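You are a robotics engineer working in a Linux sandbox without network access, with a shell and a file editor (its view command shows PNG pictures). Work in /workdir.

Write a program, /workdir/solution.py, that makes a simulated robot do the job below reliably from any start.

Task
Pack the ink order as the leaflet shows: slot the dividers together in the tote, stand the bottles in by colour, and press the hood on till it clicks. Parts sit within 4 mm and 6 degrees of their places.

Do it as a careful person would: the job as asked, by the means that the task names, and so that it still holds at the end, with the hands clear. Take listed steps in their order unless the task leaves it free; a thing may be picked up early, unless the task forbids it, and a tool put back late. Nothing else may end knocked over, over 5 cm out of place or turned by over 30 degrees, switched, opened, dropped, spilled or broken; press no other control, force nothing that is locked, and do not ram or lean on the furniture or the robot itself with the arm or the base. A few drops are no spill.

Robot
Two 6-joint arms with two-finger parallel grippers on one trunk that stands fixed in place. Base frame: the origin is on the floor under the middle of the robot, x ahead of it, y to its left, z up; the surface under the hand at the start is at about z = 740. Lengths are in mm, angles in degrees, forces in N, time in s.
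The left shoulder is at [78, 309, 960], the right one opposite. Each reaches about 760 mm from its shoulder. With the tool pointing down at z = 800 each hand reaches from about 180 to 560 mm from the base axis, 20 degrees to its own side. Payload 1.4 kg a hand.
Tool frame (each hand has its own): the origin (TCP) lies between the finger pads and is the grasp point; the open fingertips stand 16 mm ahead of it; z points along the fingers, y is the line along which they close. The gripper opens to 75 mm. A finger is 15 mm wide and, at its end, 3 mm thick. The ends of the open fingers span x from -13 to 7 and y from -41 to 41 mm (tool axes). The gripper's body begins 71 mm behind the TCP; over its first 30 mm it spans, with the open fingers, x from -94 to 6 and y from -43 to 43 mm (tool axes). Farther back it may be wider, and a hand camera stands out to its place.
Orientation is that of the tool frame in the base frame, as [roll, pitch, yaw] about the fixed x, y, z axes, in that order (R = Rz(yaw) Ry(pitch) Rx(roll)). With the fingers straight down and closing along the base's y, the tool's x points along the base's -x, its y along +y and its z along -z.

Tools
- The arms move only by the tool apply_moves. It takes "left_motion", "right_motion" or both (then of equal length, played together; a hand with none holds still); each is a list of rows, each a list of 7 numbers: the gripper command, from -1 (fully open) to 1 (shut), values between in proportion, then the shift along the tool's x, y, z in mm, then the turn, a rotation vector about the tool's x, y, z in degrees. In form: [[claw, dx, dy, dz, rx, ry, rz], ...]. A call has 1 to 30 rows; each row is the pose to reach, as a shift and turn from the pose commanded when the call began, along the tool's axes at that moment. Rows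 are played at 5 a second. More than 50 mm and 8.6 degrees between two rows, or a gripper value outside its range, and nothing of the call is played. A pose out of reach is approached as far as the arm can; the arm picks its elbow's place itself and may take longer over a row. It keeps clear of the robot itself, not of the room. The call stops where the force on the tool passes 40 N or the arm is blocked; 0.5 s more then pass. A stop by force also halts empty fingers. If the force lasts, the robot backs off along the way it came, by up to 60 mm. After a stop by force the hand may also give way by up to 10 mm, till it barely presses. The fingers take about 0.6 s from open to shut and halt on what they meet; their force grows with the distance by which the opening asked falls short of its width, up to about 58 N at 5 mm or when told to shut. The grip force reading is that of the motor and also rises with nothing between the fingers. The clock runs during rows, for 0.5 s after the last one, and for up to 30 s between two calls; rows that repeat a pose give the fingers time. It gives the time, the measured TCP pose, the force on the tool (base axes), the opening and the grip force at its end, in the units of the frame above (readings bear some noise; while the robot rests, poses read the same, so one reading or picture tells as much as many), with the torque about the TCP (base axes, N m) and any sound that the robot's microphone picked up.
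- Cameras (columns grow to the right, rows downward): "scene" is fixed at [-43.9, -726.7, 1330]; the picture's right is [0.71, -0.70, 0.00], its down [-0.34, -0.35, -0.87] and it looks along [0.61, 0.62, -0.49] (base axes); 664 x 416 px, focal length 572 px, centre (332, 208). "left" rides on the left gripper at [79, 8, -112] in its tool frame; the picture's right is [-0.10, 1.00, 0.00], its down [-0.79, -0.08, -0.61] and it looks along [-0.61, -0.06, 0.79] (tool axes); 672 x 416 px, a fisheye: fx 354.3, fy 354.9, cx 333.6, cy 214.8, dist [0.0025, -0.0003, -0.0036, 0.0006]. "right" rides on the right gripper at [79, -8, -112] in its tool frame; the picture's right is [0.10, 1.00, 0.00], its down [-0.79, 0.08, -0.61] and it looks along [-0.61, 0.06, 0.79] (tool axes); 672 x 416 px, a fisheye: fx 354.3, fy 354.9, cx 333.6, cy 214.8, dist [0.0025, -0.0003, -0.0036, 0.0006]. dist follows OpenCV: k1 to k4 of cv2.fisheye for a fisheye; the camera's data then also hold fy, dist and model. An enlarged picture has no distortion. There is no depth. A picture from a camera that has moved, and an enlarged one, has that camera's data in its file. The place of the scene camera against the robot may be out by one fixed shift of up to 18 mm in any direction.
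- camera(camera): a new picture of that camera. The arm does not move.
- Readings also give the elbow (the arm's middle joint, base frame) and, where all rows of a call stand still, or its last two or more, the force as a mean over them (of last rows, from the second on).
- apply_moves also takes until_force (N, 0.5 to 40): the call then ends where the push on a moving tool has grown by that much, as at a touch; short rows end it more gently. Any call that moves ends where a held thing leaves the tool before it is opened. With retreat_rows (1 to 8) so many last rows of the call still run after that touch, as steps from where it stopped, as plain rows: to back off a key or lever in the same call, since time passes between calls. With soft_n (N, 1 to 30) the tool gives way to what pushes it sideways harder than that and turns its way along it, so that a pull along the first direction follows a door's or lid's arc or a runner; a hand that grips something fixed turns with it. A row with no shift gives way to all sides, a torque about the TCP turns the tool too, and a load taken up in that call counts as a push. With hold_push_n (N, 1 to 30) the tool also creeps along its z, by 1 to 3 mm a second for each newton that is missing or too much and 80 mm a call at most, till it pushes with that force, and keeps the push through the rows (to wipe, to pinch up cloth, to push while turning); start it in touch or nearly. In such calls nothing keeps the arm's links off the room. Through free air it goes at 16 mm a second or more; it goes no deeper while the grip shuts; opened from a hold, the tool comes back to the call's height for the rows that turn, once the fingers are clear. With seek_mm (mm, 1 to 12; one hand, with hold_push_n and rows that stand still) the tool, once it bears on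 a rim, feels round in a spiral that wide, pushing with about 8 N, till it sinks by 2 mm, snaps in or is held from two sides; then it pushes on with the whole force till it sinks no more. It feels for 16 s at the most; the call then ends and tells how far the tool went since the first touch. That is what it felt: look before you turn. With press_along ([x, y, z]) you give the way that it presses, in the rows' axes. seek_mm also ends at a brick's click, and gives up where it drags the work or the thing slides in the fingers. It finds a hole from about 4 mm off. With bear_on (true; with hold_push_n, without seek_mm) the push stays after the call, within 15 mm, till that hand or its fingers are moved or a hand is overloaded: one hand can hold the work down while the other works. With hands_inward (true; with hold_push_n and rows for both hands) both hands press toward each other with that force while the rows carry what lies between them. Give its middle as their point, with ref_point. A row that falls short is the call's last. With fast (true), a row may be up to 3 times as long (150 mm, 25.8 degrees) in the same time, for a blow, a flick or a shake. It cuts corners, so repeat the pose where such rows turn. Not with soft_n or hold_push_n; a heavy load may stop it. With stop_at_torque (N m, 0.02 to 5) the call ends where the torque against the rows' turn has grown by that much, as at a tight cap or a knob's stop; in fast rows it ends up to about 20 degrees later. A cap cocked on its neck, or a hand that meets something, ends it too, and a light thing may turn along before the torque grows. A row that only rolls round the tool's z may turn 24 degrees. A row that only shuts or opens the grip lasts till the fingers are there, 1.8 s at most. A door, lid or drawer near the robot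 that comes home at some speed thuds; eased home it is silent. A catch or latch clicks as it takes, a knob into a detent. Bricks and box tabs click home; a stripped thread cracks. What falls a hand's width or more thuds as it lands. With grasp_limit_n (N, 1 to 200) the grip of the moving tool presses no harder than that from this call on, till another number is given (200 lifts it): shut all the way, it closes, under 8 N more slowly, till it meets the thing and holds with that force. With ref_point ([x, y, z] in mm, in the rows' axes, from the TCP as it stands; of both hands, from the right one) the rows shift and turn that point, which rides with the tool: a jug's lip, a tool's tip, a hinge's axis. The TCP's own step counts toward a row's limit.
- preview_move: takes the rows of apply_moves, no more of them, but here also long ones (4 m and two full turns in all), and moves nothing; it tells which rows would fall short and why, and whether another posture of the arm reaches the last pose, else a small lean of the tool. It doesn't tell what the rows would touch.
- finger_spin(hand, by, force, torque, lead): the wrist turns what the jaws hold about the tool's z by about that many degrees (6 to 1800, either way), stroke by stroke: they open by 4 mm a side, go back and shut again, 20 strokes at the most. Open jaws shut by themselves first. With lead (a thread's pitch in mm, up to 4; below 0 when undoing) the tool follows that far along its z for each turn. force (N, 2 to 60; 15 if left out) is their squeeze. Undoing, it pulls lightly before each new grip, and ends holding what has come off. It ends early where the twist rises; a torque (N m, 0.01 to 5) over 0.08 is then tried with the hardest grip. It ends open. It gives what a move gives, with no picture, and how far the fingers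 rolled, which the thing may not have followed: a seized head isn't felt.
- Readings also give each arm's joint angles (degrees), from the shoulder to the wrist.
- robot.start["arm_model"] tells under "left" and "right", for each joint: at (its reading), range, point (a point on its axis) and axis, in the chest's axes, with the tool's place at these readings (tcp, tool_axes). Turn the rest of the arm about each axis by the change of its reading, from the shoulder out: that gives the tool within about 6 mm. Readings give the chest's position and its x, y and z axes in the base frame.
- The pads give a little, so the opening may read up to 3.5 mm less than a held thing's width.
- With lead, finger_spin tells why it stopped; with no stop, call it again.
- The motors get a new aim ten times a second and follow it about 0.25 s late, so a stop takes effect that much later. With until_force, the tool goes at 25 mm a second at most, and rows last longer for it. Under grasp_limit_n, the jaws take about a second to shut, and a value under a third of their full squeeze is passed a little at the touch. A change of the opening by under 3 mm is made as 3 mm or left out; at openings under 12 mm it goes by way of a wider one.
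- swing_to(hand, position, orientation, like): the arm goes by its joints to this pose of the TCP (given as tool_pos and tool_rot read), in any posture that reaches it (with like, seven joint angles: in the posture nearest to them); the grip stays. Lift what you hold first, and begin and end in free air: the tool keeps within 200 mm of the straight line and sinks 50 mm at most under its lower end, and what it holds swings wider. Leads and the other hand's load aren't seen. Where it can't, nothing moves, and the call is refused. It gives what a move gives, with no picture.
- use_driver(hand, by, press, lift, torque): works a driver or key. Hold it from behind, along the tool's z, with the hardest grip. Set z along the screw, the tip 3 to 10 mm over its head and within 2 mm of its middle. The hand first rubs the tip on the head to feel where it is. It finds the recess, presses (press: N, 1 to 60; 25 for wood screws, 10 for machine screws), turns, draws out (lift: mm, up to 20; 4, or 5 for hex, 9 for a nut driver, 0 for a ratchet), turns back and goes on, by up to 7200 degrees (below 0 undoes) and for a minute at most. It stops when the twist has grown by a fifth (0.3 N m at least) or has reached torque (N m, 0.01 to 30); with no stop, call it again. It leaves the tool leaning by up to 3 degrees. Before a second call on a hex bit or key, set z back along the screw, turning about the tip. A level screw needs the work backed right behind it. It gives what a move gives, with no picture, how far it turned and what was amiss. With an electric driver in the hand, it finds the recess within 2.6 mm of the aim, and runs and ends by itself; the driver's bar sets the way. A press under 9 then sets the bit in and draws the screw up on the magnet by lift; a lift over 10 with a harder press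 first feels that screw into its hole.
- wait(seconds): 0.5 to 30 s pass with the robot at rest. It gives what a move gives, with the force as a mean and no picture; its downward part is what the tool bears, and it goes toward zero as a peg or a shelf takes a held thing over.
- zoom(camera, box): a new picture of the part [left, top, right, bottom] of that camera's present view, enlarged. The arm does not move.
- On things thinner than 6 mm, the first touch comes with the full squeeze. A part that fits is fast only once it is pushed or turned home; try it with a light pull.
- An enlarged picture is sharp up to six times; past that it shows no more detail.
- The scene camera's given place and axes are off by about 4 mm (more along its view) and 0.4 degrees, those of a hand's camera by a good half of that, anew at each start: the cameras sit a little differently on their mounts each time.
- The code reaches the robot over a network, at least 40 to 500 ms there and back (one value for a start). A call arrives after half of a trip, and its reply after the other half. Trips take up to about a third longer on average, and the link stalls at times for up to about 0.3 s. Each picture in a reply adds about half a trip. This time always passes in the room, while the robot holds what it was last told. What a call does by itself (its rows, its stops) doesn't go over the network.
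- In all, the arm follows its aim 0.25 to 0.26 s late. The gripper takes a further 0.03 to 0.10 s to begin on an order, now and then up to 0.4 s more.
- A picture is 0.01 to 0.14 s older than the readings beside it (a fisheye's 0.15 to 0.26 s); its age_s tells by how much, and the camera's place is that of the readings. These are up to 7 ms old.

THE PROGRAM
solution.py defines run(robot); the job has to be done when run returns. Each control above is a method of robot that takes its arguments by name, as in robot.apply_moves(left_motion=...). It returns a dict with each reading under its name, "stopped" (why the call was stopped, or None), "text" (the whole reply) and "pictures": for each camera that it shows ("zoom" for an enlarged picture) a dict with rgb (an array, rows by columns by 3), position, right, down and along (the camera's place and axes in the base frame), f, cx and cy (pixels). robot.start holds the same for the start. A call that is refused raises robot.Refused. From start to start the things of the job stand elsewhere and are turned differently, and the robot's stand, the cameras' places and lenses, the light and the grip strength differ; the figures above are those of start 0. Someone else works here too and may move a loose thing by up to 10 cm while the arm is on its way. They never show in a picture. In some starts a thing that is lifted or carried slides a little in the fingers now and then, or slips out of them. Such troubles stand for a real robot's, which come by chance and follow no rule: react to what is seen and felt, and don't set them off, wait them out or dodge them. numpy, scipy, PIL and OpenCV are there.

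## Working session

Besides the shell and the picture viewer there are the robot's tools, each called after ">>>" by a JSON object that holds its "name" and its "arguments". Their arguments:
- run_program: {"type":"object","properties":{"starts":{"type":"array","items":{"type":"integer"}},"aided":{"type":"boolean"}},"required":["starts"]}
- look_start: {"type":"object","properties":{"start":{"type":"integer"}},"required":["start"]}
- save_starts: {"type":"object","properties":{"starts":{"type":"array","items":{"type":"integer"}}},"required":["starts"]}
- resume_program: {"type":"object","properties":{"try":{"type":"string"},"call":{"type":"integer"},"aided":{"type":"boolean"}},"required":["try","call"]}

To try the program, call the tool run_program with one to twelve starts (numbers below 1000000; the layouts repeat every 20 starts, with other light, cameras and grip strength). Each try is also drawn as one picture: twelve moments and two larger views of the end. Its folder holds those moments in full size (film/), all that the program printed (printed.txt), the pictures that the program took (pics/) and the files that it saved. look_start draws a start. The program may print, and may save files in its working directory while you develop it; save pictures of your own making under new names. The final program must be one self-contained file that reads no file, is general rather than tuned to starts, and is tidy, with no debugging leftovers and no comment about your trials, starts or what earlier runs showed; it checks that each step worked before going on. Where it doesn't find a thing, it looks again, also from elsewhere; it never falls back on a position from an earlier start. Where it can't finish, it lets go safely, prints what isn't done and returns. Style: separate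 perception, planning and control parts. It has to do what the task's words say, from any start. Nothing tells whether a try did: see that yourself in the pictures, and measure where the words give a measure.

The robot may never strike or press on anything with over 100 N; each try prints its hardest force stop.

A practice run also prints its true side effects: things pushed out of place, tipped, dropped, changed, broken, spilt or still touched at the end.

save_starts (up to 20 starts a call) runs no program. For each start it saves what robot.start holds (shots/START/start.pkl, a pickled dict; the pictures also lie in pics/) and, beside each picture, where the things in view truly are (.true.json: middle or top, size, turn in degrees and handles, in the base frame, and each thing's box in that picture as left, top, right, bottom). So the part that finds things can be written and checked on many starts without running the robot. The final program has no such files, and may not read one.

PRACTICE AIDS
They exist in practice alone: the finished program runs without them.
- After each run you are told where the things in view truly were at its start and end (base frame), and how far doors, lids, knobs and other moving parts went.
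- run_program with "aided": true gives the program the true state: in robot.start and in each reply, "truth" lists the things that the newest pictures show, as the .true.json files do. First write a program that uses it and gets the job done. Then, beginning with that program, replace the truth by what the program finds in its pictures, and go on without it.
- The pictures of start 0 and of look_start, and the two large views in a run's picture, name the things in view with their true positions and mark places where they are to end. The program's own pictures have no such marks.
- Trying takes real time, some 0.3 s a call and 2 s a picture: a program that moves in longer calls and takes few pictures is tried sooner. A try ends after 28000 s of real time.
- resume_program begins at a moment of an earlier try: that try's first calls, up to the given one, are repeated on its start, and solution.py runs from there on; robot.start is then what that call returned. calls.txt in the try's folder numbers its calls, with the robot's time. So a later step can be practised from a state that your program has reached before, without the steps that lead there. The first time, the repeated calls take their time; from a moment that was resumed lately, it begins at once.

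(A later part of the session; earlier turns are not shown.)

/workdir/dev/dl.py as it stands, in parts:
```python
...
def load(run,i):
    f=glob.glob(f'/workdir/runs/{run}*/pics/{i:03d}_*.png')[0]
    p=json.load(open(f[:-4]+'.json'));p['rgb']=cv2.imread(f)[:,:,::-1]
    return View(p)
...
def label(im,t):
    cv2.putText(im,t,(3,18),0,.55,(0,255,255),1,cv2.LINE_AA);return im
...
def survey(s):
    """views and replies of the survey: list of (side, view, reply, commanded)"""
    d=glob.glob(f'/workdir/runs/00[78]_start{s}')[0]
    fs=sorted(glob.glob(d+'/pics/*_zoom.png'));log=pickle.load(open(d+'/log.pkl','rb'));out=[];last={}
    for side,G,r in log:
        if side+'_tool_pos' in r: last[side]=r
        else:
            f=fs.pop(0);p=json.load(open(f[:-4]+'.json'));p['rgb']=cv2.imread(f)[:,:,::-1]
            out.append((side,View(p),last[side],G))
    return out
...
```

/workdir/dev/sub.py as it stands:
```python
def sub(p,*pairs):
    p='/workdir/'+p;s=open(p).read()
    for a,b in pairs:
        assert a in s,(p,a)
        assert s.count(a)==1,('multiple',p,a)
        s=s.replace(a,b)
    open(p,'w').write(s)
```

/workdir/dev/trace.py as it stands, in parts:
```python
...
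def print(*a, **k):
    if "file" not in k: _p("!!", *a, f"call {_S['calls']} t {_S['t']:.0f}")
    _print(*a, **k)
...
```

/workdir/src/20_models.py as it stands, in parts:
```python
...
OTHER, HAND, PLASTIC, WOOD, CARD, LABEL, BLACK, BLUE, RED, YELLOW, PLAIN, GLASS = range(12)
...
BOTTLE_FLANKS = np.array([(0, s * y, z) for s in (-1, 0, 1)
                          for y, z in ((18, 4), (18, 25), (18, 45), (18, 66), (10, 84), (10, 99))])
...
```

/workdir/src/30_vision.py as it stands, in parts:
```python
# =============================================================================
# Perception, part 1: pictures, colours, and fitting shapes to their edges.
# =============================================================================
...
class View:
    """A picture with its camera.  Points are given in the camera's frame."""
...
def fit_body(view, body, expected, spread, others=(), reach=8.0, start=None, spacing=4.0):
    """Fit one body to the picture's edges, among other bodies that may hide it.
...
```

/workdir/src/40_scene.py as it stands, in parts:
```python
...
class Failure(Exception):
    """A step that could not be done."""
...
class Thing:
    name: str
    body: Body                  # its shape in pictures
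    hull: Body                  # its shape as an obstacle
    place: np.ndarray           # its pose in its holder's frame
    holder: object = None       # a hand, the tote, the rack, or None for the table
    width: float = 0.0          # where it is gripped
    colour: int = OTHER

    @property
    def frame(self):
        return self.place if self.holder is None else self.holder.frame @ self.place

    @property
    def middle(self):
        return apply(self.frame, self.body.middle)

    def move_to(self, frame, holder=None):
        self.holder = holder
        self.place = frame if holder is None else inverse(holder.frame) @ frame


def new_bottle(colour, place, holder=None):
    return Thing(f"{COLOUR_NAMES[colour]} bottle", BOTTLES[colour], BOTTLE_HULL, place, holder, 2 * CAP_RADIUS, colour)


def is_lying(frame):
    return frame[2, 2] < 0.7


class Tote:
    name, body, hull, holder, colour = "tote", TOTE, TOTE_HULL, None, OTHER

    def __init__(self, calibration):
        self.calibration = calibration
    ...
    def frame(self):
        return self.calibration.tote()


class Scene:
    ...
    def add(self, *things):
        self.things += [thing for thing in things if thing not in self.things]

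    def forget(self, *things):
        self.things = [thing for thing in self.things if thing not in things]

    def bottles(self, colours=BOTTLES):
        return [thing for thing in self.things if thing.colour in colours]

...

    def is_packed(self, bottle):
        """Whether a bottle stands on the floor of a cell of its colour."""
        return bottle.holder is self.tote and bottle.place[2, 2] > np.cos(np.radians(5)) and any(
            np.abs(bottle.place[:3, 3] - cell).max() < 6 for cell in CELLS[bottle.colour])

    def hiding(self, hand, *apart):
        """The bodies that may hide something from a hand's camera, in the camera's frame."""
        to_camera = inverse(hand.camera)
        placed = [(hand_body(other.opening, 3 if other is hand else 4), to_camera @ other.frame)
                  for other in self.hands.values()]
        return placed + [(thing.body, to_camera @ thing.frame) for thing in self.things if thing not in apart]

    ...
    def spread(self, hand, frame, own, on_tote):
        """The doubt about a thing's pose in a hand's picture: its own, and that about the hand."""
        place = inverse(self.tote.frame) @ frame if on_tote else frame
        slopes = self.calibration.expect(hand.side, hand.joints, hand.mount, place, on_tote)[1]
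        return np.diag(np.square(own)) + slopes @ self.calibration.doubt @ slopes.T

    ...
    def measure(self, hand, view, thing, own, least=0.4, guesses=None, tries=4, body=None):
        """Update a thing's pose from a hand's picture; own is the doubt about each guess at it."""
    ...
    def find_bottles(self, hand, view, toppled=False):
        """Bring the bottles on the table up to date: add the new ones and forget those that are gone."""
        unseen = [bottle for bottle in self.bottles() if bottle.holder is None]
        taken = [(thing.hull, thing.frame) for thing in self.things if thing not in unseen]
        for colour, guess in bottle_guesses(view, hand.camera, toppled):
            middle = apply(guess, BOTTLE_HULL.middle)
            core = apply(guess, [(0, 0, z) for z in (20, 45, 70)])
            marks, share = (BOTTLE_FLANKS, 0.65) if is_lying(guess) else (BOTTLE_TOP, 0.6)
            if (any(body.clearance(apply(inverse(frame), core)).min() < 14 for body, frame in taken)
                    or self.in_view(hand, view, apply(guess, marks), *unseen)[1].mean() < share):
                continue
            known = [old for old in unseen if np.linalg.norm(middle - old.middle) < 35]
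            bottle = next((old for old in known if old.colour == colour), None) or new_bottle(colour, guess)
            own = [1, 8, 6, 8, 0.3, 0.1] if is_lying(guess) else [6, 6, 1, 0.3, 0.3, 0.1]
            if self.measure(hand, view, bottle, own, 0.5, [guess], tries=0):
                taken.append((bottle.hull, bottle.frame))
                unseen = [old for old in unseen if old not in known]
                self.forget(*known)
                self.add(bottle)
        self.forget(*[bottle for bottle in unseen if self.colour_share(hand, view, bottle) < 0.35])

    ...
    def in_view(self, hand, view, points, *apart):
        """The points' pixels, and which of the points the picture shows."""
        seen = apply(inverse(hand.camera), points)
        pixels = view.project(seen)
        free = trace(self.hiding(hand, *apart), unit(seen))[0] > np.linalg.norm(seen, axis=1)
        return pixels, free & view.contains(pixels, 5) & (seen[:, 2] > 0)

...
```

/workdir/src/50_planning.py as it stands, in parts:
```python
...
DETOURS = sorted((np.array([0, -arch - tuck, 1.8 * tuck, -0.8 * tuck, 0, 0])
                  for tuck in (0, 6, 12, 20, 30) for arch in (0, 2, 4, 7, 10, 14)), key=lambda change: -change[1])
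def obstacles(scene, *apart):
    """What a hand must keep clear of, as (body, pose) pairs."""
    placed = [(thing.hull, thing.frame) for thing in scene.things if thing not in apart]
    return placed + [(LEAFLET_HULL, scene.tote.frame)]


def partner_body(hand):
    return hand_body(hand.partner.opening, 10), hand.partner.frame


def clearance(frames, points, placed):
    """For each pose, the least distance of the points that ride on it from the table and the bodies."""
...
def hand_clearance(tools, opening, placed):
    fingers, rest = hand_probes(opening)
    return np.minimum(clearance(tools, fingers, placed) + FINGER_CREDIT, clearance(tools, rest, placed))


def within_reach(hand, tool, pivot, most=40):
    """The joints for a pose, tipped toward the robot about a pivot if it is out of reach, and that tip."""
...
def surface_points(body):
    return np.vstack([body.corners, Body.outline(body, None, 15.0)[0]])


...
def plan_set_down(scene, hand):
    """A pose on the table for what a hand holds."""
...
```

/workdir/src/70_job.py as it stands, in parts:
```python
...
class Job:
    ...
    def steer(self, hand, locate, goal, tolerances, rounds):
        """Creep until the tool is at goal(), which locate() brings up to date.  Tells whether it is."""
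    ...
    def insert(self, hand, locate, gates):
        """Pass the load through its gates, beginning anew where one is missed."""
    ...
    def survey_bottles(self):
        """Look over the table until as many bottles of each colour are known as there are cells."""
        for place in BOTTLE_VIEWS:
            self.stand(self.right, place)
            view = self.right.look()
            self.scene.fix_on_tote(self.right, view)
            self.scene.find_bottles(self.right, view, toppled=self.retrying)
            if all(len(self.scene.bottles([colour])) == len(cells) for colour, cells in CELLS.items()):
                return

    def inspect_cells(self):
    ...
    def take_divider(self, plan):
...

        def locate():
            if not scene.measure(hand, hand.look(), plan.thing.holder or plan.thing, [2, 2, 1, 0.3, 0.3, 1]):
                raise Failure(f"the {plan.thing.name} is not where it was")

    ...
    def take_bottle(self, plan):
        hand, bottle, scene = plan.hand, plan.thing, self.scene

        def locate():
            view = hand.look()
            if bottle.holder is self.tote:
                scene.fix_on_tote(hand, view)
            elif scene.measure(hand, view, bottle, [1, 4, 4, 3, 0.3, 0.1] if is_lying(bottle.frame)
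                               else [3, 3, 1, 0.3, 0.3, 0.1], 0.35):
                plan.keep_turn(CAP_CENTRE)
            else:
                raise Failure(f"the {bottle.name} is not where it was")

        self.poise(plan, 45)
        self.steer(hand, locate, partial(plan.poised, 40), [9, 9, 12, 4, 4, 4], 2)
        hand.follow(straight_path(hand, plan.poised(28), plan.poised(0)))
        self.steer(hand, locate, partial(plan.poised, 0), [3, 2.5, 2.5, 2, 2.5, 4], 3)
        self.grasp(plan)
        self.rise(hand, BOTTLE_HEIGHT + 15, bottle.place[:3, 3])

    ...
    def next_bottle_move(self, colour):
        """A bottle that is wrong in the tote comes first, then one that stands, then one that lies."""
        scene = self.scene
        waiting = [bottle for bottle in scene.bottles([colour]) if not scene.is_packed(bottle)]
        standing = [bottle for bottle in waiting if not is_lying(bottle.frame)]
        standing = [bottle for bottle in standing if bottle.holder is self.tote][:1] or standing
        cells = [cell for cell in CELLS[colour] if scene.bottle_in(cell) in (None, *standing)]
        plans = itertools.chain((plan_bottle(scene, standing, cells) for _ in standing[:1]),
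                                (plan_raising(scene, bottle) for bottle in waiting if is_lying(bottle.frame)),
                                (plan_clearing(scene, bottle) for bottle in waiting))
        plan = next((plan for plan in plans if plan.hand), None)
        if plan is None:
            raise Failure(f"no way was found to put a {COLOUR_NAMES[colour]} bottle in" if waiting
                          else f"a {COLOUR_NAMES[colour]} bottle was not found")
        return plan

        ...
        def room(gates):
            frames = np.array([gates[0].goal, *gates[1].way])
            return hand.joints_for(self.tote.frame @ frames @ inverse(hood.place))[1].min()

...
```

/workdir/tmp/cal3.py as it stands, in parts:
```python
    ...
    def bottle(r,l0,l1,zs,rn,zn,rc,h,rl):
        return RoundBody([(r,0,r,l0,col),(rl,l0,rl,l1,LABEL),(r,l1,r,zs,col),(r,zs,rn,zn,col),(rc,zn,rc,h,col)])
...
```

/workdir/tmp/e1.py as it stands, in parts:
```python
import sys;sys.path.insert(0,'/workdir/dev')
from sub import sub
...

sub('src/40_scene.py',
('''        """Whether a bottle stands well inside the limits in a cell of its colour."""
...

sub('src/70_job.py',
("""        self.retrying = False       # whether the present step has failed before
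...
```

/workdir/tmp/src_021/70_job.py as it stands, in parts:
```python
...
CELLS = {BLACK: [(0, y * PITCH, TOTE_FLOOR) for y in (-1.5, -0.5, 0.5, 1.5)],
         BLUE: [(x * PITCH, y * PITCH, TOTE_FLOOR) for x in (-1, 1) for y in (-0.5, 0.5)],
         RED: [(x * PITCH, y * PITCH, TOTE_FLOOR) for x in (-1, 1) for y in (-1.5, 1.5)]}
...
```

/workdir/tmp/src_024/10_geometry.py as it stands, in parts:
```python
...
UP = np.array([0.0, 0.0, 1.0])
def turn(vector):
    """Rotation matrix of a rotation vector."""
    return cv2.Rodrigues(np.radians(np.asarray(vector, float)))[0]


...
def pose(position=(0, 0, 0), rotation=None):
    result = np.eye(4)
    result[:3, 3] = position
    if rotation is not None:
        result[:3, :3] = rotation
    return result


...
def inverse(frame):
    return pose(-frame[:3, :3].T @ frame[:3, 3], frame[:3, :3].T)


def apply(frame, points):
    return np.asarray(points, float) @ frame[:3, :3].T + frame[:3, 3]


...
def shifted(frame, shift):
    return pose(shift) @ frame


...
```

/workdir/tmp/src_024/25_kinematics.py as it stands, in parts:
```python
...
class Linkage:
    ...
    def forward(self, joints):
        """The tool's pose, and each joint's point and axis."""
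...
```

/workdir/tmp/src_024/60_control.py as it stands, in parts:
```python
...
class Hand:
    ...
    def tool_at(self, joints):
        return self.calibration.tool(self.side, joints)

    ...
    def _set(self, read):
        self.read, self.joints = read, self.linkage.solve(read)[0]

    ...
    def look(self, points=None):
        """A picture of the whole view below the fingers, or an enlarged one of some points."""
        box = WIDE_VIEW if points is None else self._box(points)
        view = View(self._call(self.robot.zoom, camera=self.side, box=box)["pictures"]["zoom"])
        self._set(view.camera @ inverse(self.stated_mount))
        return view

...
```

```bash
cd /workdir; cat > dev/rp.py <<'E'
import sys;sys.path.insert(0,'/workdir/dev')
from dl import *
class _R: pass
_C={}
def _load(run):
    if run not in _C:
        d='/workdir/runs/'+run
        _C[run]=pickle.load(open(d+'/snap.pkl','rb'))+(sorted(glob.glob(d+'/pics/*_zoom.png'),key=lambda f:int(f.split('/')[-1].split('_')[0])),)
    return _C[run]
def picture(run,pic):
    f=_load(run)[3][pic-1];p=json.load(open(f[:-4]+'.json'));p['rgb']=cv2.imread(f)[:,:,::-1];return View(p)
def replay(run,pic,job=None):
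    """job, scene, hand, view as they were when that picture was taken (things kept if job is given)"""
    snaps,start,pics,_=_load(run);side,s=snaps[pic];new=job is None
    if new:
        r=_R();r.start={**start,'pictures':pics};job=Job(r)
    sc=job.scene;c=sc.calibration;c.state,c.doubt,c.last=s['state'].copy(),s['doubt'].copy(),dict(s['last'])
    for k,h in s['hands'].items(): vars(sc.hands[k]).update(h)
    for name,colour,place,kind,di in s['things'] if new else ():
        t=sc.dividers[di] if di is not None else sc.rack if name=='rack' else sc.hood if name=='hood' else new_bottle(colour,place)
        t.place=place;t.holder={None:None,'tote':sc.tote,'rack':sc.rack,**sc.hands}[kind];sc.add(t)
        if kind in sc.hands: sc.hands[kind].load=t
    return job,sc,sc.hands[side],picture(run,pic)
def show(sc): return ' '.join(b.name[:3]+'~'*int(is_lying(b.frame))+str(np.round(b.middle[:2]).astype(int)) for b in sc.bottles())
E
cat > tmp/g1.py <<'E'
import sys;sys.path.insert(0,'/workdir/dev')
from rp import *
job,sc,h,v=replay('025_start55',13)
b=[x for x in sc.bottles() if is_lying(x.frame)][0]
b.move_to(b.frame,h);h.load=b;h.opening=25
h._set(h.linkage.forward(h.joints+np.array([0,-22.52,-11.61,35.09,.38,0]))[0])
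print(h.joints,h.linkage.limits.T, h.frame[:3,3])
g=plan_set_down(sc,h);tool=shifted(g@inverse(b.place),30*UP);print(g, tool)
j,tip=within_reach(h,tool,apply(tool,b.place[:3,3]));print(j,tip)
placed=obstacles(sc,b)+[partner_body(h)]
share=np.linspace(0,1,21);pr=(1-np.cos(np.pi*share))/2
direct=h.joints+np.outer(pr,j-h.joints)
for d in DETOURS[::4]:
    path=direct+np.outer(np.minimum(1,1.3*np.sin(np.pi*share)),d)
    tools=np.array([h.tool_at(q) for q in path])
    print(d,h.linkage.room(path).min());print(hand_clearance(tools,25,placed).round(0));print(clearance(tools@b.place,surface_points(b.hull),placed).round(0))
print(tools[:,:3,3].round(0))
E
OMP_NUM_THREADS=1 python tmp/g1.py
```

```text
[ -25.37   -4.63  135.09   33.39   59.4  -102.93] [[-148.  -88.    2.  -88.    2. -118.]
 [ 173.  118.  175.   88.  178.  118.]] [ 343.59 -384.89  880.18]
[[ -0.71  -0.71   0.   360.  ]
 [  0.71  -0.71   0.   -84.  ]
 [  0.     0.     1.   740.  ]
 [  0.     0.     0.     1.  ]] [[  0.31  -0.71   0.63 356.74]
 [ -0.31  -0.7   -0.64 -79.81]
 [  0.9   -0.    -0.44 867.26]
 [  0.     0.     0.     1.  ]]
[ 62.54  53.12  89.12  68.91 148.83 -51.96] 0.0
[ 0.  0.  0. -0.  0.  0.] 27.145313778618174
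[30. 30. 30. 30. 30. 30. 30. 30. 30. 30. 30. 19. 12. 10. 10. 14. 27. 30. 30. 30. 30.]
[ 30.  29.  30.  30.  29.  29.  29.  30.  22.  12.   2. -10. -16. -12. -19.  -5.  12.  26.  28.  30.  30.]
[ 0. -7.  0. -0.  0.  0.] 27.145313778618174
[30. 30. 30. 30. 30. 30. 30. 30. 30. 30. 30. 30. 30. 30. 30. 30. 30. 30. 30. 30. 30.]
[ 30.  30.  30.  30.  29.  25.  24.  23.  26.  14.   1. -10.  -0. -15.  -8.   8.  23.  30.  30.  30.  30.]
[  0.  -12.   21.6  -9.6   0.    0. ] 27.145313778618174
[30. 30. 30. 30. 30. 30. 30. 30. 30. 30. 30. 30. 23. 28. 30. 22. 20. 30. 30. 30. 30.]
[30. 30. 30. 30. 30. 30. 29. 19. 11.  6.  3.  3.  6. 10. 16.  6. -4.  5. 25. 30. 30.]
[  0.  -16.   10.8  -4.8   0.    0. ] 27.145313778618174
[30. 30. 30. 30. 30. 30. 30. 30. 30. 30. 30. 30. 30. 30. 30. 30. 30. 30. 30. 30. 30.]
[30. 30. 30. 30. 30. 30. 30. 30. 30. 23. 13.  2. -4. -9. -8. -5. 13. 29. 30. 30. 30.]
[  0. -20.  36. -16.   0.   0.] 23.76216657012344
[30. 30. 30. 30. 30. 30. 30. 30. 30. 30. 30. 30. 30. 30. 30. 30. 30. 25. 30. 30. 30.]
[ 30.  30.  30.  30.  30.  15.   2.  -5. -10. -12. -12.  -9.  -3.   4.  13.  22.  18.   2.  13.  30.  30.]
[  0.  -26.   21.6  -9.6   0.    0. ] 27.145313778618174
[30. 30. 30. 30. 30. 30. 30. 30. 30. 30. 30. 30. 30. 30. 30. 30. 30. 30. 30. 30. 30.]
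[30. 30. 30. 30. 30. 30. 30. 30. 30. 30. 30. 22. 10.  6. -0. -1.  3. 20. 30. 30. 30.]
[  0. -32.  54. -24.   0.   0.] -12.23783342987656
[30. 30. 30. 30. 30. 15.  8. 15. 23. 30. 30. 30. 30. 30. 30. 30. 30. 30. 30. 30. 30.]
[ 30.  30.  30.  30.   7. -18. -33. -36. -38. -36. -32. -25. -15.  -3.   9.  22.  30.  20.   6.  29.  30.]
[  0. -40.  54. -24.   0.   0.] -12.23783342987656
[30. 30. 30. 30. 30. 27. 19. 25. 30. 30. 30. 30. 30. 30. 30. 30. 30. 30. 30. 30. 30.]
[ 30.  30.  30.  30.  22.  -4. -20. -23. -24. -23. -19. -12.  -2.  10.  23.  30.  30.   8.   6.  30.  30.]
[[ 344. -385.  880.]
 [ 312. -369.  865.]
 [ 282. -353.  845.]
 [ 253. -339.  822.]
 [ 224. -329.  800.]
 [ 198. -324.  779.]
 [ 183. -325.  771.]
 [ 181. -330.  776.]
 [ 182. -336.  783.]
 [ 186. -340.  793.]
 [ 194. -343.  805.]
 [ 205. -342.  819.]
 [ 219. -336.  834.]
 [ 233. -325.  849.]
 [ 246. -311.  863.]
 [ 267. -282.  879.]
 [ 292. -238.  891.]
 [ 313. -192.  895.]
 [ 330. -148.  892.]
 [ 344. -109.  882.]
 [ 357.  -80.  867.]]
```

```bash
cd /workdir; cat > tmp/g2.py <<'E'
import sys;sys.path.insert(0,'/workdir/dev')
from rp import *
import re
def efe(f): return f@pose([0,0,74],turn([180,0,0]))
for run in ('025_start53','025_start40','025_start43','025_start47','025_start55'):
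    snaps=_l=pickle.load(open(f'/workdir/runs/{run}/snap.pkl','rb'))[0]
    for pic in sorted(snaps):
        if pic+1 not in snaps: continue
        job,sc,h,v=replay(run,pic+1);ly=[b for b in sc.bottles() if is_lying(b.frame) and b.holder is None]
        if not ly: continue
        job,sc,h,v=replay(run,pic,job)
        for b in ly:
            o=[]
            for g in (b.frame,efe(b.frame)):
                f=fit_body(v,b.body,inverse(h.camera)@g,sc.spread(h,g,[1,8,6,8,.3,.1],False),sc.hiding(h,b))
                o.append(f"s{f.support:.2f} n{f.points:3d} vis{sc.in_view(h,v,apply(g,BOTTLE_FLANKS),b)[1].mean():.2f}")
            print(run,pic,b.name,b.middle[:2].round(0),'z%.0f'%(h.frame[2,3]-740),*o,sep='  ')
E
OMP_NUM_THREADS=1 python tmp/g2.py
```

```text
025_start53  11  red bottle  [ 616. -262.]  z263  s0.54 n132 vis1.00  s0.69 n129 vis1.00
025_start53  12  red bottle  [ 617. -262.]  z71  s0.47 n108 vis1.00  s0.58 n 90 vis1.00
025_start53  13  red bottle  [ 617. -262.]  z31  s0.24 n 70 vis0.83  s0.49 n 62 vis0.83
025_start53  14  red bottle  [ 617. -262.]  z262  s0.41 n 81 vis0.72  s0.71 n 48 vis0.39
025_start53  15  red bottle  [ 617. -262.]  z71  s0.45 n113 vis1.00  s0.58 n 93 vis1.00
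025_start53  16  red bottle  [ 617. -262.]  z28  s0.26 n 68 vis0.78  s0.48 n 55 vis0.83
025_start53  17  red bottle  [ 617. -262.]  z260  s0.42 n 81 vis0.72  s0.70 n 48 vis0.39
025_start53  18  red bottle  [ 616. -262.]  z71  s0.46 n115 vis1.00  s0.60 n 92 vis1.00
025_start53  19  red bottle  [ 616. -262.]  z29  s0.25 n 64 vis0.72  s0.50 n 57 vis0.83
025_start53  21  red bottle  [ 648. -261.]  z246  s0.72 n161 vis1.00  s0.51 n168 vis1.00
025_start53  22  red bottle  [ 648. -261.]  z139  s0.66 n164 vis1.00  s0.48 n167 vis1.00
025_start53  23  red bottle  [ 648. -261.]  z96  s0.61 n133 vis1.00  s0.29 n148 vis1.00
025_start53  24  red bottle  [ 616. -262.]  z261  s0.53 n129 vis1.00  s0.70 n113 vis1.00
025_start53  25  red bottle  [ 616. -263.]  z72  s0.43 n116 vis1.00  s0.59 n 90 vis1.00
025_start53  26  red bottle  [ 616. -263.]  z30  s0.23 n 66 vis0.78  s0.48 n 55 vis0.89
025_start53  27  red bottle  [ 616. -263.]  z262  s0.45 n 80 vis0.67  s0.68 n 52 vis0.39
025_start53  28  red bottle  [ 615. -263.]  z72  s0.47 n107 vis1.00  s0.60 n 90 vis1.00
025_start53  29  red bottle  [ 615. -263.]  z30  s0.29 n 72 vis0.78  s0.50 n 58 vis0.83
025_start53  30  red bottle  [ 615. -263.]  z261  s0.41 n 82 vis0.72  s0.70 n 49 vis0.39
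025_start53  31  red bottle  [ 616. -262.]  z73  s0.47 n114 vis1.00  s0.61 n 96 vis1.00
025_start53  32  red bottle  [ 616. -262.]  z29  s0.23 n 73 vis0.72  s0.52 n 59 vis0.83
025_start53  33  red bottle  [ 616. -262.]  z261  s0.44 n 78 vis0.72  s0.69 n 51 vis0.39
025_start53  34  red bottle  [ 616. -262.]  z72  s0.49 n109 vis1.00  s0.60 n 92 vis1.00
025_start40  15  red bottle  [ 686. -156.]  z261  s0.00 n  5 vis0.11  s0.00 n  4 vis0.11
025_start40  16  red bottle  [ 686. -156.]  z246  s0.09 n 70 vis0.22  s0.12 n 84 vis0.56
025_start40  17  red bottle  [ 686. -156.]  z258  s0.00 n  0 vis0.00  s0.00 n  0 vis0.00
025_start40  18  red bottle  [ 686. -156.]  z261  s0.23 n 68 vis0.39  s0.22 n 82 vis0.67
025_start40  19  red bottle  [ 686. -156.]  z262  s0.00 n  0 vis0.00  s0.00 n  0 vis0.00
025_start40  20  red bottle  [ 686. -156.]  z261  s0.15 n 24 vis0.22  s0.16 n 36 vis0.39
025_start40  21  red bottle  [ 686. -156.]  z260  s0.00 n  4 vis0.00  s0.00 n  4 vis0.00
025_start40  22  red bottle  [ 686. -156.]  z141  s0.18 n 83 vis0.44  s0.09 n 99 vis0.78
025_start40  23  red bottle  [ 686. -156.]  z124  s0.19 n 78 vis0.39  s0.14 n 83 vis0.72
025_start40  24  red bottle  [ 686. -156.]  z77  s0.00 n  7 vis0.17  s0.34 n 11 vis0.17
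025_start40  25  red bottle  [ 686. -156.]  z82  s0.00 n  5 vis0.22  s0.47 n 24 vis0.28
025_start40  26  red bottle  [ 686. -156.]  z83  s0.27 n 13 vis0.17  s0.43 n 28 vis0.33
025_start40  27  red bottle  [ 686. -156.]  z84  s0.14 n 13 vis0.22  s0.45 n 17 vis0.33
025_start40  28  red bottle  [ 686. -156.]  z125  s0.09 n103 vis0.78  s0.15 n123 vis0.94
025_start40  29  red bottle  [ 686. -156.]  z139  s0.09 n118 vis1.00  s0.20 n138 vis1.00
025_start40  30  red bottle  [ 686. -156.]  z127  s0.10 n118 vis1.00  s0.21 n133 vis1.00
025_start40  31  red bottle  [ 686. -156.]  z86  s0.08 n130 vis1.00  s0.21 n119 vis1.00
025_start40  32  red bottle  [ 686. -156.]  z124  s0.00 n  0 vis0.00  s0.00 n  0 vis0.00
025_start40  33  red bottle  [ 686. -156.]  z137  s0.15 n 67 vis0.44  s0.25 n 50 vis0.28
025_start40  34  red bottle  [ 686. -156.]  z147  s0.11 n 90 vis0.78  s0.15 n 77 vis0.67
025_start40  35  red bottle  [ 686. -156.]  z108  s0.10 n 37 vis0.33  s0.30 n 33 vis0.22
025_start40  36  red bottle  [ 686. -156.]  z127  s0.08 n107 vis1.00  s0.14 n 81 vis1.00
025_start40  37  red bottle  [ 686. -156.]  z70  s0.05 n106 vis1.00  s0.16 n104 vis1.00
025_start43  14  red bottle  [ 343. -465.]  z263  s0.70 n158 vis1.00  s0.48 n161 vis1.00
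025_start43  15  red bottle  [ 342. -468.]  z68  s0.52 n112 vis1.00  s0.50 n 86 vis1.00
025_start43  23  red bottle  [ 572. -273.]  z248  s0.73 n154 vis1.00  s0.54 n163 vis1.00
025_start43  24  red bottle  [ 572. -275.]  z72  s0.56 n146 vis1.00  s0.46 n119 vis0.83
025_start43  25  red bottle  [ 571. -278.]  z25  s0.52 n 93 vis1.00  s0.37 n 96 vis0.83
025_start43  27  red bottle  [359.  28.]  z58  s0.06 n148 vis1.00  s0.10 n135 vis0.89
025_start43  28  red bottle  [359.  28.]  z262  s0.00 n  0 vis0.00  s0.00 n  6 vis0.00
025_start43  29  red bottle  [361.  32.]  z68  s0.53 n110 vis1.00  s0.58 n 77 vis1.00
025_start43  30  red bottle  [361.  32.]  z25  s0.14 n 38 vis0.83  s0.58 n 15 vis0.83
025_start43  31  red bottle  [361.  32.]  z260  s0.00 n  0 vis0.00  s0.00 n  4 vis0.00
025_start43  32  red bottle  [362.  32.]  z70  s0.53 n120 vis1.00  s0.60 n 84 vis1.00
025_start43  33  red bottle  [362.  32.]  z26  s0.16 n 38 vis0.83  s0.66 n 23 vis0.83
025_start43  34  red bottle  [362.  32.]  z259  s0.00 n  0 vis0.00  s0.00 n  5 vis0.00
025_start43  35  red bottle  [364.  32.]  z71  s0.55 n112 vis1.00  s0.57 n 76 vis1.00
025_start43  36  red bottle  [364.  32.]  z26  s0.16 n 40 vis0.83  s0.64 n 19 vis0.83
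025_start43  37  red bottle  [364.  32.]  z260  s0.00 n  0 vis0.00  s0.00 n  5 vis0.00
025_start43  38  red bottle  [359.  32.]  z70  s0.53 n133 vis1.00  s0.57 n 98 vis1.00
025_start43  39  red bottle  [359.  32.]  z26  s0.14 n 32 vis0.83  s0.64 n 22 vis0.83
025_start43  40  red bottle  [359.  32.]  z260  s0.00 n  0 vis0.00  s0.00 n  5 vis0.00
025_start43  41  red bottle  [360.  32.]  z71  s0.52 n128 vis1.00  s0.58 n 96 vis1.00
025_start43  42  red bottle  [360.  32.]  z26  s0.16 n 39 vis0.83  s0.64 n 15 vis0.83
025_start43  43  red bottle  [360.  32.]  z260  s0.00 n  0 vis0.00  s0.00 n  0 vis0.00
025_start43  44  red bottle  [359.  32.]  z71  s0.51 n130 vis1.00  s0.58 n 98 vis1.00
025_start43  45  red bottle  [359.  32.]  z26  s0.19 n 34 vis0.83  s0.65 n 21 vis0.83
025_start43  46  red bottle  [359.  32.]  z260  s0.00 n  0 vis0.00  s0.00 n  0 vis0.00
025_start43  47  red bottle  [363.  32.]  z70  s0.53 n106 vis1.00  s0.58 n 74 vis1.00
025_start43  48  red bottle  [363.  32.]  z26  s0.12 n 36 vis0.89  s0.62 n 15 vis0.83
025_start43  49  red bottle  [363.  32.]  z260  s0.00 n  0 vis0.00  s0.00 n  5 vis0.00
025_start43  50  red bottle  [358.  31.]  z71  s0.54 n127 vis1.00  s0.57 n 96 vis1.00
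025_start47  17  black bottle  [ 417. -177.]  z262  s0.64 n122 vis1.00  s0.49 n132 vis1.00
025_start47  18  black bottle  [ 423. -170.]  z71  s0.48 n129 vis1.00  s0.24 n140 vis1.00
025_start47  20  black bottle  [363. 140.]  z54  s0.20 n 97 vis1.00  s0.19 n 93 vis0.83
025_start47  21  black bottle  [363. 140.]  z262  s0.00 n  0 vis0.00  s0.00 n  0 vis0.00
025_start47  22  black bottle  [355. 129.]  z72  s0.73 n159 vis1.00  s0.51 n170 vis1.00
025_start47  23  black bottle  [355. 130.]  z63  s0.75 n151 vis1.00  s0.53 n162 vis1.00
025_start47  24  black bottle  [356. 130.]  z22  s0.71 n127 vis1.00  s0.50 n146 vis1.00
025_start55  10  black bottle  [ 362. -344.]  z261  s0.77 n163 vis1.00  s0.39 n158 vis1.00
025_start55  11  black bottle  [ 358. -342.]  z63  s0.73 n116 vis1.00  s0.55 n 92 vis1.00
025_start55  12  black bottle  [ 358. -340.]  z25  s0.78 n 65 vis0.94  s0.60 n 45 vis0.94
```

```bash
cd /workdir; sed -n 205,280p runs/025_start43/log.txt | grep -v '      fit' | cut -c1-250; echo;  grep -v '      fit' runs/025_start47/log.txt | grep -A32 -m1 plan_raising | cut -c1-250
```

```text
  bottles red[668 -199] red[648 -405] blu[355 -145] bla[423 -313] bla[511 -396] blu[537 -477] blu[526 -244] red[415 -418] bla[372 -230] bla[652 -308] blu[319 -376] 11
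    play right c66 t156 n10 dq[1.33 18.94 -22.87 -4.27 0.80 1.77] lag[0.22 0.55 -0.22 -0.49 0.15 0.20] b44 z247.6 F[-2 -0 -1] w59.8 
    look right pic23 f301
  bottles blu[355 -145] red[415 -418] bla[372 -230] blu[319 -376] blu[534 -476] bla[508 -395] blu[524 -243] bla[649 -308] red[667 -207] red[643 -413] bla[421 -312] red~[572 -273] 12
 plan plan_raising red bottle right g-6 lean115 cost151 from[524 -291] to[360 -23 762] tilt90
== take_bottle red bottle call 67 t 156
    play right c68 t164 n16 dq[13.72 19.52 8.71 -33.81 6.44 -12.38] lag[0.23 0.95 0.40 -0.36 0.39 -0.42] b53 z72.0 F[0 -0 1] w37.8 
    look right pic24 f301
  steer True left[7.3 -0.1 8.2 -0.1 0.5 0.1]
    play right c70 t166 n7 dq[-1.26 4.38 2.95 -7.08 -0.64 -1.07] lag[-0.30 1.16 -0.09 -0.26 -0.32 -0.41] b55 z24.9 F[-1 -0 2] w37.8 
    look right pic25 f301
    play right c72 t168 n2 dq[0.05 -0.37 0.39 0.92 0.72 -0.22] lag[-0.08 0.35 -0.59 0.05 0.39 -0.65] b54 z26.0 F[-2 1 -0] w37.8 
   step want[-0.00 -0.00 -0.00 0.56 0.68 -0.41] got[0.05 -0.37 0.39 0.92 0.72 -0.22]
    look right pic26 f301
  steer True left[1.2 -0.7 0.8 -0.3 -1.0 0.4]
    play right c74 t170 n2 dq[0.03 -0.31 0.75 -0.46 0.03 -0.44] lag[-0.16 0.35 -0.55 0.01 0.38 -0.26] b54 z26.3 F[-3 0 -0] w25.0 
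    play right c75 t173 n13 dq[0.09 -6.75 -13.18 20.72 -0.04 0.05] lag[-0.13 -1.35 -1.31 0.60 0.07 -0.21] b41 z135.8 F[0 -0 -2] w25.0 
== take_bottle done: red bottle in tote frame [-9.2 -234.0 130.3 -26.4 86.9 8.1] base [520.1 -295.6 870.3]
== set_down call 75 t 173
    play right c76 t179 n27 dq[41.58 -7.40 30.36 -15.69 -20.45 -21.03] lag[0.20 0.42 0.20 -0.37 -0.37 -0.41] b72 z57.6 F[0 -1 -0] w25.0 
    look right pic27 f301
    play right c78 t184 n18 dq[1.14 2.48 3.59 -8.99 0.24 1.06] lag[0.09 2.32 0.51 -2.39 -0.31 0.08] b74 z38.2 F[-0 -2 7] w25.0 
    play right c79 t186 n2 dq[-0.06 1.23 -0.22 -0.35 -0.10 0.00] lag[0.14 1.08 0.73 -2.04 -0.21 0.08] b74 z29.8 F[-0 -2 6] w40.0 
    play right c80 t189 n14 dq[-0.20 -10.34 -12.23 22.10 0.03 -0.20] lag[0.11 -1.06 -0.60 0.56 0.01 0.12] b61 z154.1 F[0 -0 -1] w40.0 
== survey_bottles call 80 t 189
    play right c81 t196 n29 dq[-55.11 -22.83 7.15 21.55 14.42 32.49] lag[-0.26 -0.67 0.22 0.55 0.48 0.29] b69 z262.3 F[2 -0 1] w40.0 
    look right pic28 f301
  bottles red[667 -207] red[643 -413] red~[359 28] bla[417 -315] bla[504 -399] blu[521 -246] blu[530 -479] blu[350 -145] red[408 -420] bla[367 -232] bla[646 -312] blu[313 -377] 12
 plan plan_raising red bottle left g5 lean45 cost34 from[359 -23] to[360 140 740] tilt0
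    play right c83 t200 n6 dq[-1.62 -5.10 6.51 3.63 -0.21 -0.90] lag[-0.37 -0.82 0.78 0.24 -0.39 -0.24] b75 z253.0 F[2 -0 0] w40.0 
== take_bottle red bottle call 83 t 200
    play left c85 t208 n31 dq[31.35 14.51 33.35 -59.99 -38.51 -49.80] lag[0.32 0.34 0.36 -0.35 -0.67 -0.26] b112 z68.0 F[0 0 -0] w38.1 

 plan plan_raising black bottle right g-6 lean120 cost148 from[366 -183] to[360 89 762] tilt90
== take_bottle black bottle call 44 t 106
    play right c45 t116 n22 dq[16.66 24.01 22.34 -72.36 -7.78 15.75] lag[0.29 0.61 0.47 -0.51 -0.37 0.49] b107 z70.1 F[-1 1 1] w38.0 
    look right pic18 f301
  steer True left[-1.3 6.1 11.3 0.0 -0.1 0.0]
    play right c47 t118 n7 dq[2.43 8.70 0.17 -8.87 1.31 2.03] lag[0.19 0.76 0.40 -0.88 0.30 0.48] b107 z24.1 F[-0 -0 1] w38.0 
    look right pic19 f301
  steer True left[0.3 -2.4 -1.7 -0.1 -0.4 0.0]
    play right c49 t120 n2 dq[0.04 0.11 0.06 -0.15 0.28 0.12] lag[0.08 0.71 0.46 -0.93 -0.00 0.31] b107 z23.9 F[0 -1 2] w25.1 
    play right c50 t124 n13 dq[-0.14 -15.23 -8.77 24.54 -0.02 -0.04] lag[0.08 -1.02 -1.23 0.74 -0.10 0.01] b98 z136.3 F[1 0 -2] w25.1 
== take_bottle done: black bottle in tote frame [-165.3 -167.2 132.9 4.6 90.7 14.1] base [368.4 -180.4 872.9]
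== set_down call 50 t 124
    play right c51 t130 n28 dq[40.78 42.30 -52.71 16.84 -10.24 -43.95] lag[0.35 0.52 -1.05 0.35 -0.23 -0.42] b45 z53.2 F[-1 -2 -1] w25.1 
    look right pic20 f301
    play right c53 t134 n13 dq[-0.37 1.40 3.51 -6.98 0.51 1.40] lag[-0.01 1.27 0.57 -1.26 0.27 0.52] b48 z30.0 F[-0 -2 3] w25.1 
    play right c54 t136 n2 dq[0.04 0.28 0.98 -1.34 0.16 0.14] lag[-0.05 0.99 -0.42 0.10 0.11 0.38] b49 z23.7 F[-2 -2 2] w40.3 
    play right c55 t140 n14 dq[-0.11 -6.62 -17.12 23.37 -0.19 -0.25] lag[0.19 0.13 -1.25 0.99 0.30 0.28] b32 z152.8 F[-1 -2 -1] w40.3 
== survey_bottles call 55 t 140
    play right c57 t148 n33 dq[-61.81 -41.41 37.18 17.27 14.17 22.87] lag[-0.02 -0.82 0.34 0.44 0.42 0.59] b69 z261.8 F[1 -0 1] w40.3 
    look right pic21 f301
  bottles red[672 -187] red[590 -373] bla~[363 140] blu[393 -119] bla[519 -339] red[504 -265] blu[414 -429] blu[506 -181] bla[670 -274] red[371 -325] blu[627 -457] bla[328 -324] 12
 plan plan_raising black bottle left g-7 lean75 cost22 from[362 89] to[360 -252 740] tilt0
    play right c59 t152 n6 dq[-0.69 -5.61 8.97 -0.49 0.36 -0.97] lag[-0.34 -0.51 0.22 -0.16 0.37 -0.76] b78 z252.3 F[3 -1 1] w40.3 
== take_bottle black bottle call 59 t 152
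    play left c60 t159 n30 dq[11.91 11.85 34.52 -37.85 -14.27 101.89] lag[0.33 0.39 0.70 -0.84 -0.49 0.67] b108 z72.5 F[-0 -0 -0] w38.0 
    look left pic22 f301
    play left c62 t161 n4 dq[2.10 1.81 -0.05 -1.10 0.05 1.62] lag[0.25 0.55 0.07 -0.17 -0.14 0.14] b108 z63.1 F[-0 0 -1] w38.0 
   step want[2.08 1.71 -0.00 -0.64 -0.00 1.34] got[2.10 1.81 -0.05 -1.10 0.05 1.62]
    look left pic23 f301
  steer True left[-0.3 3.0 1.2 1.6 0.2 -0.4]
    play left c64 t164 n6 dq[0.08 5.78 4.76 -12.27 0.02 0.98] lag[0.21 0.75 0.15 -0.32 -0.02 0.35] b113 z22.0 F[0 0 0] w38.0 
    look left pic24 f301
    play left c66 t165 n2 dq[0.02 -0.80 0.08 -0.14 -0.16 0.42] lag[-0.02 -0.52 -0.07 0.10 -0.50 0.14] b113 z25.6 F[1 0 -1] w38.0 
```

```bash
cd /workdir; cp -r src tmp/src_025; cat > tmp/e4.py <<'E'
import sys;sys.path.insert(0,'/workdir/dev')
from sub import sub
sub('src/40_scene.py',
("""    colour: int = OTHER

    @property
    def frame""","""    colour: int = OTHER
    sightings: int = 0          # how often a look over the table has found it

    @property
    def frame"""),
("""    return frame[2, 2] < 0.7
""","""    return frame[2, 2] < 0.7


def end_for_end(frame):
    \"\"\"A lying bottle turned round about its label.\"\"\"
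    return frame @ pose([0, 0, 74], turn([180, 0, 0]))
"""),
("""            own = [1, 8, 6, 8, 0.3, 0.1] if is_lying(guess) else [6, 6, 1, 0.3, 0.3, 0.1]
            if self.measure(hand, view, bottle, own, 0.5, [guess], tries=0):
""","""            own, guesses = (([1, 8, 6, 8, 0.3, 0.1], [guess, end_for_end(guess)]) if is_lying(guess)
                            else ([6, 6, 1, 0.3, 0.3, 0.1], [guess]))
            if self.measure(hand, view, bottle, own, 0.5, guesses, tries=0):
                bottle.sightings += 1
"""),
("""known = [old for old in unseen if np.linalg.norm(middle - old.middle) < 35]""",
 """known = [old for old in unseen if np.linalg.norm(middle - old.middle) < 38]"""),
("""    def is_packed(self, bottle):""","""    def all_found(self):
        \"\"\"Whether there is a bottle for each cell, with those that lie seen more than once.\"\"\"
        return (all(len(self.bottles([colour])) == len(cells) for colour, cells in CELLS.items())
                and all(bottle.sightings > 1 for bottle in self.bottles() if is_lying(bottle.frame)))

    def is_packed(self, bottle):"""))
sub('src/70_job.py',
("""            if all(len(self.scene.bottles([colour])) == len(cells) for colour, cells in CELLS.items()):
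                return
""","""            if self.scene.all_found():
                return
"""),
("""        def locate():
            view = hand.look()
            if bottle.holder is self.tote:""","""        def locate(strict=True):
            view = hand.look()
            if bottle.holder is self.tote:"""),
("""            else:
                raise Failure(f"the {bottle.name} is not where it was")
""","""            elif strict:
                scene.forget(bottle)
                raise Failure(f"the {bottle.name} is not where it was")
"""),
("""        self.steer(hand, locate, partial(plan.poised, 0), [3, 2.5, 2.5, 2, 2.5, 4], 3)
""","""        self.steer(hand, partial(locate, strict=not is_lying(bottle.frame)), partial(plan.poised, 0),
                   [3, 2.5, 2.5, 2, 2.5, 4], 3)
"""),
("""        waiting = [bottle for bottle in scene.bottles([colour]) if not scene.is_packed(bottle)]
""","""        waiting = sorted((bottle for bottle in scene.bottles([colour]) if not scene.is_packed(bottle)),
                         key=lambda bottle: -bottle.sightings)
"""))
E
python tmp/e4.py; grep -h -B3 "slipped" runs/02[0-5]*/log.txt | grep -E "slipped|play|==" | cut -c1-60 | head -5; for f in runs/0{1[5-9],2[0-5]}*/log.txt; do awk -v f=$f '/^== /{step=$0;n=0} /    play/{n++} /slipped/{print f, step, "plays", n}' $f; done 2>/dev/null | cut -c1-120
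```

```text
    play right c200 t357 n2 dq[-0.07 -0.16 0.22 -0.33 0.06 0
!! Setback with the black bottles: the black bottle slipped 
    play right c404 t739 n2 dq[0.03 -0.05 0.12 0.17 0.00 0.0
!! Setback with the blue bottles: the blue bottle slipped ou
    play right c525 t975 n2 dq[-0.03 -0.36 -0.00 -0.41 -0.09
runs/024_start21/log.txt == take_bottle black bottle call 192 t 345 plays 4
runs/024_start21/log.txt == take_bottle blue bottle call 396 t 728 plays 4
runs/024_start21/log.txt == take_bottle red bottle call 515 t 962 plays 5
runs/024_start24/log.txt == take_bottle black bottle call 183 t 322 plays 3
runs/024_start24/log.txt == take_bottle black bottle call 196 t 347 plays 3
runs/024_start26/log.txt == set_bottle black bottle call 246 t 444 plays 0
runs/024_start32/log.txt == take_bottle blue bottle call 321 t 555 plays 4
runs/025_start53/log.txt == take_bottle black bottle call 51 t 112 plays 3
```

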